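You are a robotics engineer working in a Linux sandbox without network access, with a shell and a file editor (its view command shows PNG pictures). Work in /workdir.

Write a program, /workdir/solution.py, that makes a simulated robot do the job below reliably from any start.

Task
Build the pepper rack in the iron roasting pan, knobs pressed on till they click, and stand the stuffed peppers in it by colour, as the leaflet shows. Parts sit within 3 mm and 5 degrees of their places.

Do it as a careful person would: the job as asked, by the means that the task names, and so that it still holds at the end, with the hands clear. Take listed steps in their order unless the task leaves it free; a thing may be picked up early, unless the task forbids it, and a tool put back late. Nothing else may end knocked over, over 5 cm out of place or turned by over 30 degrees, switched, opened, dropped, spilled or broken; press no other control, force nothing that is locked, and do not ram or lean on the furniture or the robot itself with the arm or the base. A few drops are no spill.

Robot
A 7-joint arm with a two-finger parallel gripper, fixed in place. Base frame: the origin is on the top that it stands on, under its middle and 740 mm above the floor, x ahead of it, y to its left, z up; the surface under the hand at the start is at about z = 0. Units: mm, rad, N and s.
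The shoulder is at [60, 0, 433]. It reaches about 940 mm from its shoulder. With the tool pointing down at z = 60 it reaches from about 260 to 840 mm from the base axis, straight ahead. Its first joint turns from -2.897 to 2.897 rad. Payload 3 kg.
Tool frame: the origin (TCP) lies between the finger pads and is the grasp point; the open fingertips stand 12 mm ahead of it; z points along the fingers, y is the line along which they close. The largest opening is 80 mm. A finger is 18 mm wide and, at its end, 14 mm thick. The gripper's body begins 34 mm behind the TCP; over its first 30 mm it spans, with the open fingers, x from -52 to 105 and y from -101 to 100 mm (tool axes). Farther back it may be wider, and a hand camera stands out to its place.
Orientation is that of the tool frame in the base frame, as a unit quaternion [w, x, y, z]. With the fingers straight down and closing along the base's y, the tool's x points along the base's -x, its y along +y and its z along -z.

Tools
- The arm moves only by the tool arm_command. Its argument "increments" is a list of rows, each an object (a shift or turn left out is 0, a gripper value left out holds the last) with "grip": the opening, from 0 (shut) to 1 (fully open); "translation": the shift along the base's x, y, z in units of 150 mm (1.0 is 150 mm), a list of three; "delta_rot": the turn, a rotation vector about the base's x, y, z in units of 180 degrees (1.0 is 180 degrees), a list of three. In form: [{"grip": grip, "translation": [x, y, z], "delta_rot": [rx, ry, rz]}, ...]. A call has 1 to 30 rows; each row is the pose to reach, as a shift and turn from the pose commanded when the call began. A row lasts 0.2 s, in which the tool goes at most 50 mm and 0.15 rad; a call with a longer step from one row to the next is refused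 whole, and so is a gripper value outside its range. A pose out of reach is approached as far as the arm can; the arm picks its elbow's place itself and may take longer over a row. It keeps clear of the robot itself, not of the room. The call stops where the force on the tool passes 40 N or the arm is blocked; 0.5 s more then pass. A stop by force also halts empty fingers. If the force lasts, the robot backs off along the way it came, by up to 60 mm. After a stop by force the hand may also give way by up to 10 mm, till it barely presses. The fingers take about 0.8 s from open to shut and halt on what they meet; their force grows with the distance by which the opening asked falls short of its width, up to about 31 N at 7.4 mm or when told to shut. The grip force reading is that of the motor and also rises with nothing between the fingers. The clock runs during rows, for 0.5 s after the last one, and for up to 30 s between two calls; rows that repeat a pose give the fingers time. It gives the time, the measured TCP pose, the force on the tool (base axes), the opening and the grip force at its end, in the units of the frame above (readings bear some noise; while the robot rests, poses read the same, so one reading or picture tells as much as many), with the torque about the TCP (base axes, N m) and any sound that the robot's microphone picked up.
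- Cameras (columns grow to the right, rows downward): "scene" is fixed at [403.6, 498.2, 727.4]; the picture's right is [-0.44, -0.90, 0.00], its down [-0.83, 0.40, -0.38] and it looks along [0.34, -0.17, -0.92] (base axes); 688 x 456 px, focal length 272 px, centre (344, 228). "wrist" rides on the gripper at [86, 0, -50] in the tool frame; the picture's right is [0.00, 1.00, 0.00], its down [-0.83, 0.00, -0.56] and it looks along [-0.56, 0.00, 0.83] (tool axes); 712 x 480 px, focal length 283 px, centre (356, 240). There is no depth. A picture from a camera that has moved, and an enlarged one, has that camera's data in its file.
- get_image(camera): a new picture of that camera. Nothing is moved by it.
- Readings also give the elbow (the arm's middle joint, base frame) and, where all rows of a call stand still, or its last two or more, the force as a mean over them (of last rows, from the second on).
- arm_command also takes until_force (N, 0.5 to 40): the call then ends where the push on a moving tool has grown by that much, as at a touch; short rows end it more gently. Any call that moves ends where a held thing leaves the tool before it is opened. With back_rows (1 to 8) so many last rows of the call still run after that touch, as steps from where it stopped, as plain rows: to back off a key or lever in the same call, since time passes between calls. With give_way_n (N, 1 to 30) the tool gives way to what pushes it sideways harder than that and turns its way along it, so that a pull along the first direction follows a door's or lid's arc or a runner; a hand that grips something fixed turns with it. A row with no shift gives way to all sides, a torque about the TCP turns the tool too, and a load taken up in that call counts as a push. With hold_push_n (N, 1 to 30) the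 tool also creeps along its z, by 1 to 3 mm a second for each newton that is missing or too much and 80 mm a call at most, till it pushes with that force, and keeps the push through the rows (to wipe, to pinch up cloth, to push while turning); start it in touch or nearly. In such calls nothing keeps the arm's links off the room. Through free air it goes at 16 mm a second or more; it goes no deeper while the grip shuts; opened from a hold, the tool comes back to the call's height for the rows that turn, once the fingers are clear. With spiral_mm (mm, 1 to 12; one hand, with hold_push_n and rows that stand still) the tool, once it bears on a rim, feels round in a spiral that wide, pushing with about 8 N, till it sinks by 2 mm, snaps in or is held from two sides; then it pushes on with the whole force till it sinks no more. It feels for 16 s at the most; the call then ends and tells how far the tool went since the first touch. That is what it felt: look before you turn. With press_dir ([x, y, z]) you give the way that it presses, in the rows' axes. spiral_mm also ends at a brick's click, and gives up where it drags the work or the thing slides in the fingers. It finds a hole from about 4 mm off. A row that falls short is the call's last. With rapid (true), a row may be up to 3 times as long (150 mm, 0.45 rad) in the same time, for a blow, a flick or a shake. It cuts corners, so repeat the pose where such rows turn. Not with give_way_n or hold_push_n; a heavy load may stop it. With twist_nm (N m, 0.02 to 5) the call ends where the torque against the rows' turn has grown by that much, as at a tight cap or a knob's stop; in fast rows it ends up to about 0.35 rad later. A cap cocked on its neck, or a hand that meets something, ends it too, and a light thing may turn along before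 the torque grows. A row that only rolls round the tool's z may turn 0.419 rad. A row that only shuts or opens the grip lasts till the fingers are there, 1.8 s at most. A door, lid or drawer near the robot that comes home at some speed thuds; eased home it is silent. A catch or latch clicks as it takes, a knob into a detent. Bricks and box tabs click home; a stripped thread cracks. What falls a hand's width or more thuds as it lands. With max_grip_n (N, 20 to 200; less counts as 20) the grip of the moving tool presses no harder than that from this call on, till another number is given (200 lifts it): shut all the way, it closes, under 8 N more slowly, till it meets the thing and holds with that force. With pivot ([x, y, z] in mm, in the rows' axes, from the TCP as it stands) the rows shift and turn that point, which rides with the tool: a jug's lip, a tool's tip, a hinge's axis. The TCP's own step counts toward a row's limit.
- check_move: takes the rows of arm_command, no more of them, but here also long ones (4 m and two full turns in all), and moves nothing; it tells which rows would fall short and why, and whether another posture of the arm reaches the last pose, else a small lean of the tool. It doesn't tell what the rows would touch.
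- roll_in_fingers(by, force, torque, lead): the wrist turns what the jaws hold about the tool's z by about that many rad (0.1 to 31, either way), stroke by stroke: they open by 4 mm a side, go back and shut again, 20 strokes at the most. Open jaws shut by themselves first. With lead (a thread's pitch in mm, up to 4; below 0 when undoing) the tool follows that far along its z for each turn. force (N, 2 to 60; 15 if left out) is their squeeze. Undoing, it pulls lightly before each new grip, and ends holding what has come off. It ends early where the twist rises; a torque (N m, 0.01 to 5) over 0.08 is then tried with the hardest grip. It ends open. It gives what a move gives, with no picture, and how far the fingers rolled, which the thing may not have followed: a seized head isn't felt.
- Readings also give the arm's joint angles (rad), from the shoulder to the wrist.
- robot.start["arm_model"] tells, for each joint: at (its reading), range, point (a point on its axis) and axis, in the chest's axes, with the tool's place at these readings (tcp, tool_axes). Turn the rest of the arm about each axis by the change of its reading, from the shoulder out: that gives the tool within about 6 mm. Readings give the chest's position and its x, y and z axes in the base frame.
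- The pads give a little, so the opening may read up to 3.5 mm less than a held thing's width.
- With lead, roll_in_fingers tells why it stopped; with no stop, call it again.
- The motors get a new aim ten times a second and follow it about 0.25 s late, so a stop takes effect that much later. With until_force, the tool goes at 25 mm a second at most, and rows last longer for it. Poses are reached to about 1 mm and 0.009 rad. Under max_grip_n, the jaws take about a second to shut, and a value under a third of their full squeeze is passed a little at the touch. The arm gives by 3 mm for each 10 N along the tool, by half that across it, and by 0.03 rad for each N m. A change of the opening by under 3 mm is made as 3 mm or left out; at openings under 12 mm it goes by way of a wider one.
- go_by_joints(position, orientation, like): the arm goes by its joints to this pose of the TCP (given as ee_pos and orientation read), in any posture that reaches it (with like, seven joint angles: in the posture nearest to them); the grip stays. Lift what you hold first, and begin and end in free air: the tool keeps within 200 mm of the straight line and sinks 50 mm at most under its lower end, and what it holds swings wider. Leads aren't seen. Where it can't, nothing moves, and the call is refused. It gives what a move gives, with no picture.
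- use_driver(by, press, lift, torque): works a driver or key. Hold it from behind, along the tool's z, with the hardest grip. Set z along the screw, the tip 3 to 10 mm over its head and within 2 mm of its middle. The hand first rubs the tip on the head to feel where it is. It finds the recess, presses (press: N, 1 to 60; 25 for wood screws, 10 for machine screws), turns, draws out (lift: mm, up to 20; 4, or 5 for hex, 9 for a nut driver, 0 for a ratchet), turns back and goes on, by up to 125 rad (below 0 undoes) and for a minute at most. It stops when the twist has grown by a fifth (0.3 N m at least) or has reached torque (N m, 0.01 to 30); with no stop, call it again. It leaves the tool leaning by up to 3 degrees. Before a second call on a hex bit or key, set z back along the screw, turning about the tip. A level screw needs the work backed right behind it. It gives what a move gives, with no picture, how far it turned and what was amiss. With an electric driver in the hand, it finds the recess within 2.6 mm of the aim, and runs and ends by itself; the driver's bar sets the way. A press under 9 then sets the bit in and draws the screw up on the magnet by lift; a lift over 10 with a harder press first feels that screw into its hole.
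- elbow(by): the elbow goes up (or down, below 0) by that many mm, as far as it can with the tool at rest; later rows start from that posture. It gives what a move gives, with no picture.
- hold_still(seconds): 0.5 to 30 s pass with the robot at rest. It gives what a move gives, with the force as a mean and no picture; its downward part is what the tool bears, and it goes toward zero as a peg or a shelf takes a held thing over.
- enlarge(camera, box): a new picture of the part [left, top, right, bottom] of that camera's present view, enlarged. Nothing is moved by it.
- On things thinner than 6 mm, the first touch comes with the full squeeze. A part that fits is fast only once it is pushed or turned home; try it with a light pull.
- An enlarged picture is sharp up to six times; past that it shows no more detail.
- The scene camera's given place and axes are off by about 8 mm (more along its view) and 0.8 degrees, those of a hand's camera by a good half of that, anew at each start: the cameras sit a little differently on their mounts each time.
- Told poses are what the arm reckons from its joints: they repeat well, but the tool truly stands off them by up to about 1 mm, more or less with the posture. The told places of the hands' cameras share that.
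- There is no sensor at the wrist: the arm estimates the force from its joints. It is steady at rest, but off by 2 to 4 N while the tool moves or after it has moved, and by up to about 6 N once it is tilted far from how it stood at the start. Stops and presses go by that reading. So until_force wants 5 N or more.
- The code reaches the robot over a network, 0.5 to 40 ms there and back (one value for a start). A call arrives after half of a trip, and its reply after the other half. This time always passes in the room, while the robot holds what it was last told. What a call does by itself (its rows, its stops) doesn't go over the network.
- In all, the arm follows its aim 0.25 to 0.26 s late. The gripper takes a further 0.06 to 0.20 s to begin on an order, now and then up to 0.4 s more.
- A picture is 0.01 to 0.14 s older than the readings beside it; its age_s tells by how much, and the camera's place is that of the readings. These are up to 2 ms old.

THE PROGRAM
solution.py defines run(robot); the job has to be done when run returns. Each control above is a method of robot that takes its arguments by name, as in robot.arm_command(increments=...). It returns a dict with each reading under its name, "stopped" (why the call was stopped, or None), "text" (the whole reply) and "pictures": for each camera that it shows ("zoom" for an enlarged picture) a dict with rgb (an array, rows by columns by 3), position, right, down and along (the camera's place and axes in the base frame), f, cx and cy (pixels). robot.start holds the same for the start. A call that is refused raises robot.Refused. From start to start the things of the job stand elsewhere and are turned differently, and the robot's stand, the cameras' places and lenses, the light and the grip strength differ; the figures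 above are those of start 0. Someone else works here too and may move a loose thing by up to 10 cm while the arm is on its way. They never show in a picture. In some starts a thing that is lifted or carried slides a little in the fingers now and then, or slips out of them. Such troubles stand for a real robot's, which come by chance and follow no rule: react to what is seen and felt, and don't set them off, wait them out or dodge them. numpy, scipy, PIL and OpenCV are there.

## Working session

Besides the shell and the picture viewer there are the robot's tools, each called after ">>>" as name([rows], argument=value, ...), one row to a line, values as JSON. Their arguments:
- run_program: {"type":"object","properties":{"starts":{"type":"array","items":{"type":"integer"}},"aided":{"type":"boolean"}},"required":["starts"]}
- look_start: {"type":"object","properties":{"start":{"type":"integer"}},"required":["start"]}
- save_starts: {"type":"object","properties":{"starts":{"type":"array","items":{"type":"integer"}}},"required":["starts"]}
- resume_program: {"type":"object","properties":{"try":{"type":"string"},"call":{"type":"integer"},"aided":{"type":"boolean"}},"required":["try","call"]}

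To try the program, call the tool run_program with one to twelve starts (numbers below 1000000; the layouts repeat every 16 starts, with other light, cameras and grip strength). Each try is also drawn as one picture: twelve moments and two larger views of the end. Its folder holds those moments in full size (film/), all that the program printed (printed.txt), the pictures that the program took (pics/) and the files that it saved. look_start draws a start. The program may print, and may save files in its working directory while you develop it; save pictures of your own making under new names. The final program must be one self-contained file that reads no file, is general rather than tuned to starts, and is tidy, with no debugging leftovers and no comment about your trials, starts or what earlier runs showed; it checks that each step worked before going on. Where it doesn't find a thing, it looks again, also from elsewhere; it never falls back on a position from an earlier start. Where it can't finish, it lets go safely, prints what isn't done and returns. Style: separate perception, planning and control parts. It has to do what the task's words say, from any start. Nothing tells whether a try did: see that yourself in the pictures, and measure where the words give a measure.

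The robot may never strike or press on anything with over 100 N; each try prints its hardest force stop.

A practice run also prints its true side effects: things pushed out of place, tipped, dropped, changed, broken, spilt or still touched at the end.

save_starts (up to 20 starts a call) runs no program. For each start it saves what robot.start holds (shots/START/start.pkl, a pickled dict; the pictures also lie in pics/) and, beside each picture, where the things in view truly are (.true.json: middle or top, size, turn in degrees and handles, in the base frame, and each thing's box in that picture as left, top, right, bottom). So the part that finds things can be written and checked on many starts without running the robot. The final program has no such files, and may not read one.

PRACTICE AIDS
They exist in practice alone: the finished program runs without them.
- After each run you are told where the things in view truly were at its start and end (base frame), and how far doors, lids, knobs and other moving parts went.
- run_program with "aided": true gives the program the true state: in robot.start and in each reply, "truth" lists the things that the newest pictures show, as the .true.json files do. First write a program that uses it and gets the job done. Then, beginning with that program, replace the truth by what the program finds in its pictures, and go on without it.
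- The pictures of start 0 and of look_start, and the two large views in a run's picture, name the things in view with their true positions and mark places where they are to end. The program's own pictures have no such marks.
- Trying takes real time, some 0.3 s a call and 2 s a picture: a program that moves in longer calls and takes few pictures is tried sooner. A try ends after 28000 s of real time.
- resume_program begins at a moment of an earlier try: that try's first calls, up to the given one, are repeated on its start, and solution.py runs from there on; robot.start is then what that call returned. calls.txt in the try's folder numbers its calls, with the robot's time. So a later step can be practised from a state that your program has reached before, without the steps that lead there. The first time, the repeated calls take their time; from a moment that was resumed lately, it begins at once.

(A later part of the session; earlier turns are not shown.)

```bash
cd /workdir; f=$(ls shots/*/pics/*.true.json | head -1); echo $f; head -c 700 $f; echo; cat dev/spy.py | head -60; ls runs/034_start17204; ls dev | tr '\n' ' '; grep -n -E 'OFF_CENTRE|TOLERANCE' solution.py | head
```

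```text
shots/0/pics/000_scene.true.json
{"time_s": 0.0, "things": [{"name": "iron roasting pan", "centre": [543.0, 153.0, 10.0], "size": [270.0, 160.0, 20.0], "yaw": -136.0, "tilt": 0, "foot_top_z": [0.0, 20.0], "box": [378, 197, 485, 277]}, {"name": "rack leg", "centre": [361.0, 28.0, 38.0], "size": [8.0, 110.0, 60.0], "yaw": -135.0, "tilt": 0, "foot_top_z": [8.0, 68.0], "box": [507, 249, 523, 292]}, {"name": "rack leg", "centre": [312.0, -22.0, 38.0], "size": [8.0, 110.0, 60.0], "yaw": -135.0, "tilt": 0, "foot_top_z": [8.0, 68.0], "box": [535, 257, 552, 301]}, {"name": "holed plate", "centre": [393.0, -153.0, 29.0], "size": [256.0, 136.0, 13.0], "yaw": -135.0, "tilt": 0, "foot_top_z": [22.0, 35.0], "box": [506, 197, 609, 270]}, 


# ---- practice only: logs every call and hides the truth from the program
import pickle as _pk, traceback as _tb, time as _tm
_real_run = run
LOG = []
class _Spy:
    def __init__(s, robot):
        s._r = robot; s.Refused = robot.Refused
        s.start = {k: v for k, v in robot.start.items() if k != "truth"}
        s._keep("start", {}, robot.start)
    def _keep(s, name, kw, r):
        r = dict(r)
        if r.get("pictures"):
            r["pictures"] = {c: {k: v for k, v in dict(p).items() if k != "rgb"} for c, p in r["pictures"].items()}
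        LOG.append((name, kw, r))
    def __getattr__(s, name):
        def call(**kw):
            try: r = getattr(s._r, name)(**kw)
            except s.Refused as e:
                LOG.append((name, kw, {"refused": str(e)})); raise
            s._keep(name, kw, r)
            return {k: v for k, v in r.items() if k != "truth"}
        return call
def run(robot):
    import sys, io, contextlib
    class Tee(io.TextIOBase):
        def write(s, t):
            if t.strip() and (not LINES or LINES[-1].endswith("\n")): LINES.append(f"[{len(LOG)-1}] ")
            LINES.append(t); return len(t)
    LINES = []
    t0 = _tm.process_time()
    try:
        with contextlib.redirect_stdout(Tee()):
            _real_run(_Spy(robot))
    except SystemExit: pass
    except Exception:
        LINES.append(_tb.format_exc())
    finally:
        _pk.dump(LOG, open("log.pkl", "wb"))
        text = "".join(LINES); open("out.txt", "w").write(text)
        print("cpu", round(_tm.process_time() - t0), "calls", len(LOG), "|".join(l[:70] for l in text.splitlines() if "etback" in l or "Giving" in l or "Error" in l or "is built" in l)[-300:])
calls.txt
dev.pkl
film
film.png
log.pkl
out.txt
pics
printed.txt
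solution.py
worlds.pkl
b1.py b10.py b11.py b12.py b2.py b3.py b4.py b5.py b6.py b7.py b8.py b9.py cal_009_start13.pkl cal_009_start9.pkl cal_014_start0.pkl cal_014_start10.pkl cal_014_start15.pkl cal_014_start3.pkl cal_014_start5.pkl cal_015_start11.pkl cal_015_start12.pkl cal_015_start14.pkl cal_015_start22.pkl cal_015_start24.pkl cal_015_start7.pkl cal_016_start1.pkl cal_016_start11.pkl cal_016_start12.pkl cal_016_start2.pkl cal_016_start22.pkl cal_016_start24.pkl cal_017_start1.pkl cal_017_start11.pkl cal_017_start8.pkl cfg.py checks.pkl chk.py drop.py ed.py end_035.png end_037.png ends.py ends032.png ends033.png ends2.py ends35.txt ends37.txt exp3.py exp5.py exp6.py exp_flip.py exp_lib.py exp_start.py hooks.py leaflets.pkl lib.py m1.py m1b.py m2.py m3.py m4.py m5.py m6.py m7.py meas.py meas2.py mount4.npy p1.py p2.py p3.py p4.npy p4.py panx.npy q.py r1.py r10.py r11.py r12.py r13.py r2.py r3.py r4.py r5.py r6.py r7.py r8.py r9.py s1.py s2.py s203.png s207.png s210.png s451930.png show.py solution_clean_v7.py.txt spy.py stats.py t1.py t10.py t11.py t12.py t13.py t14.py t15.py t2.py t3.py t4.py t5.py t6.py t7.py t8.py t9.py tight.py w1.py w2.py world_009_start13.pkl world_009_start9.pkl world_014_start0.pkl world_014_start10.pkl world_014_start15.pkl world_014_start3.pkl world_014_start5.pkl world_015_start14.pkl world_015_start7.pkl world_016_start1.pkl world_016_start11.pkl world_016_start12.pkl world_016_start2.pkl world_016_start22.pkl world_016_start24.pkl world_017_start1.pkl world_017_start11.pkl world_017_start8.pkl 186:TOLERANCE = 3.0
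542:        return (part.kind is self.kind and np.hypot(x, y) < TOLERANCE and -4 < z < above
639:        if thing is self.rack and norm((pose - self.pan.pose)[:2, 3]) > TOLERANCE:
910:        borne_out |= result.support > 0.65 and result.doubt < 0.6 and shift < TOLERANCE
1578:OFF_CENTRE = 1.6
1996:        if OFF_CENTRE < offset < np.inf and grasp in PEPPER.grasps and self.reseatings[spot] < 2:
1998:        elif offset > TOLERANCE:
2014:                seats = [seat for seat, offset in self.offsets(seats, views).items() if offset > TOLERANCE]
```

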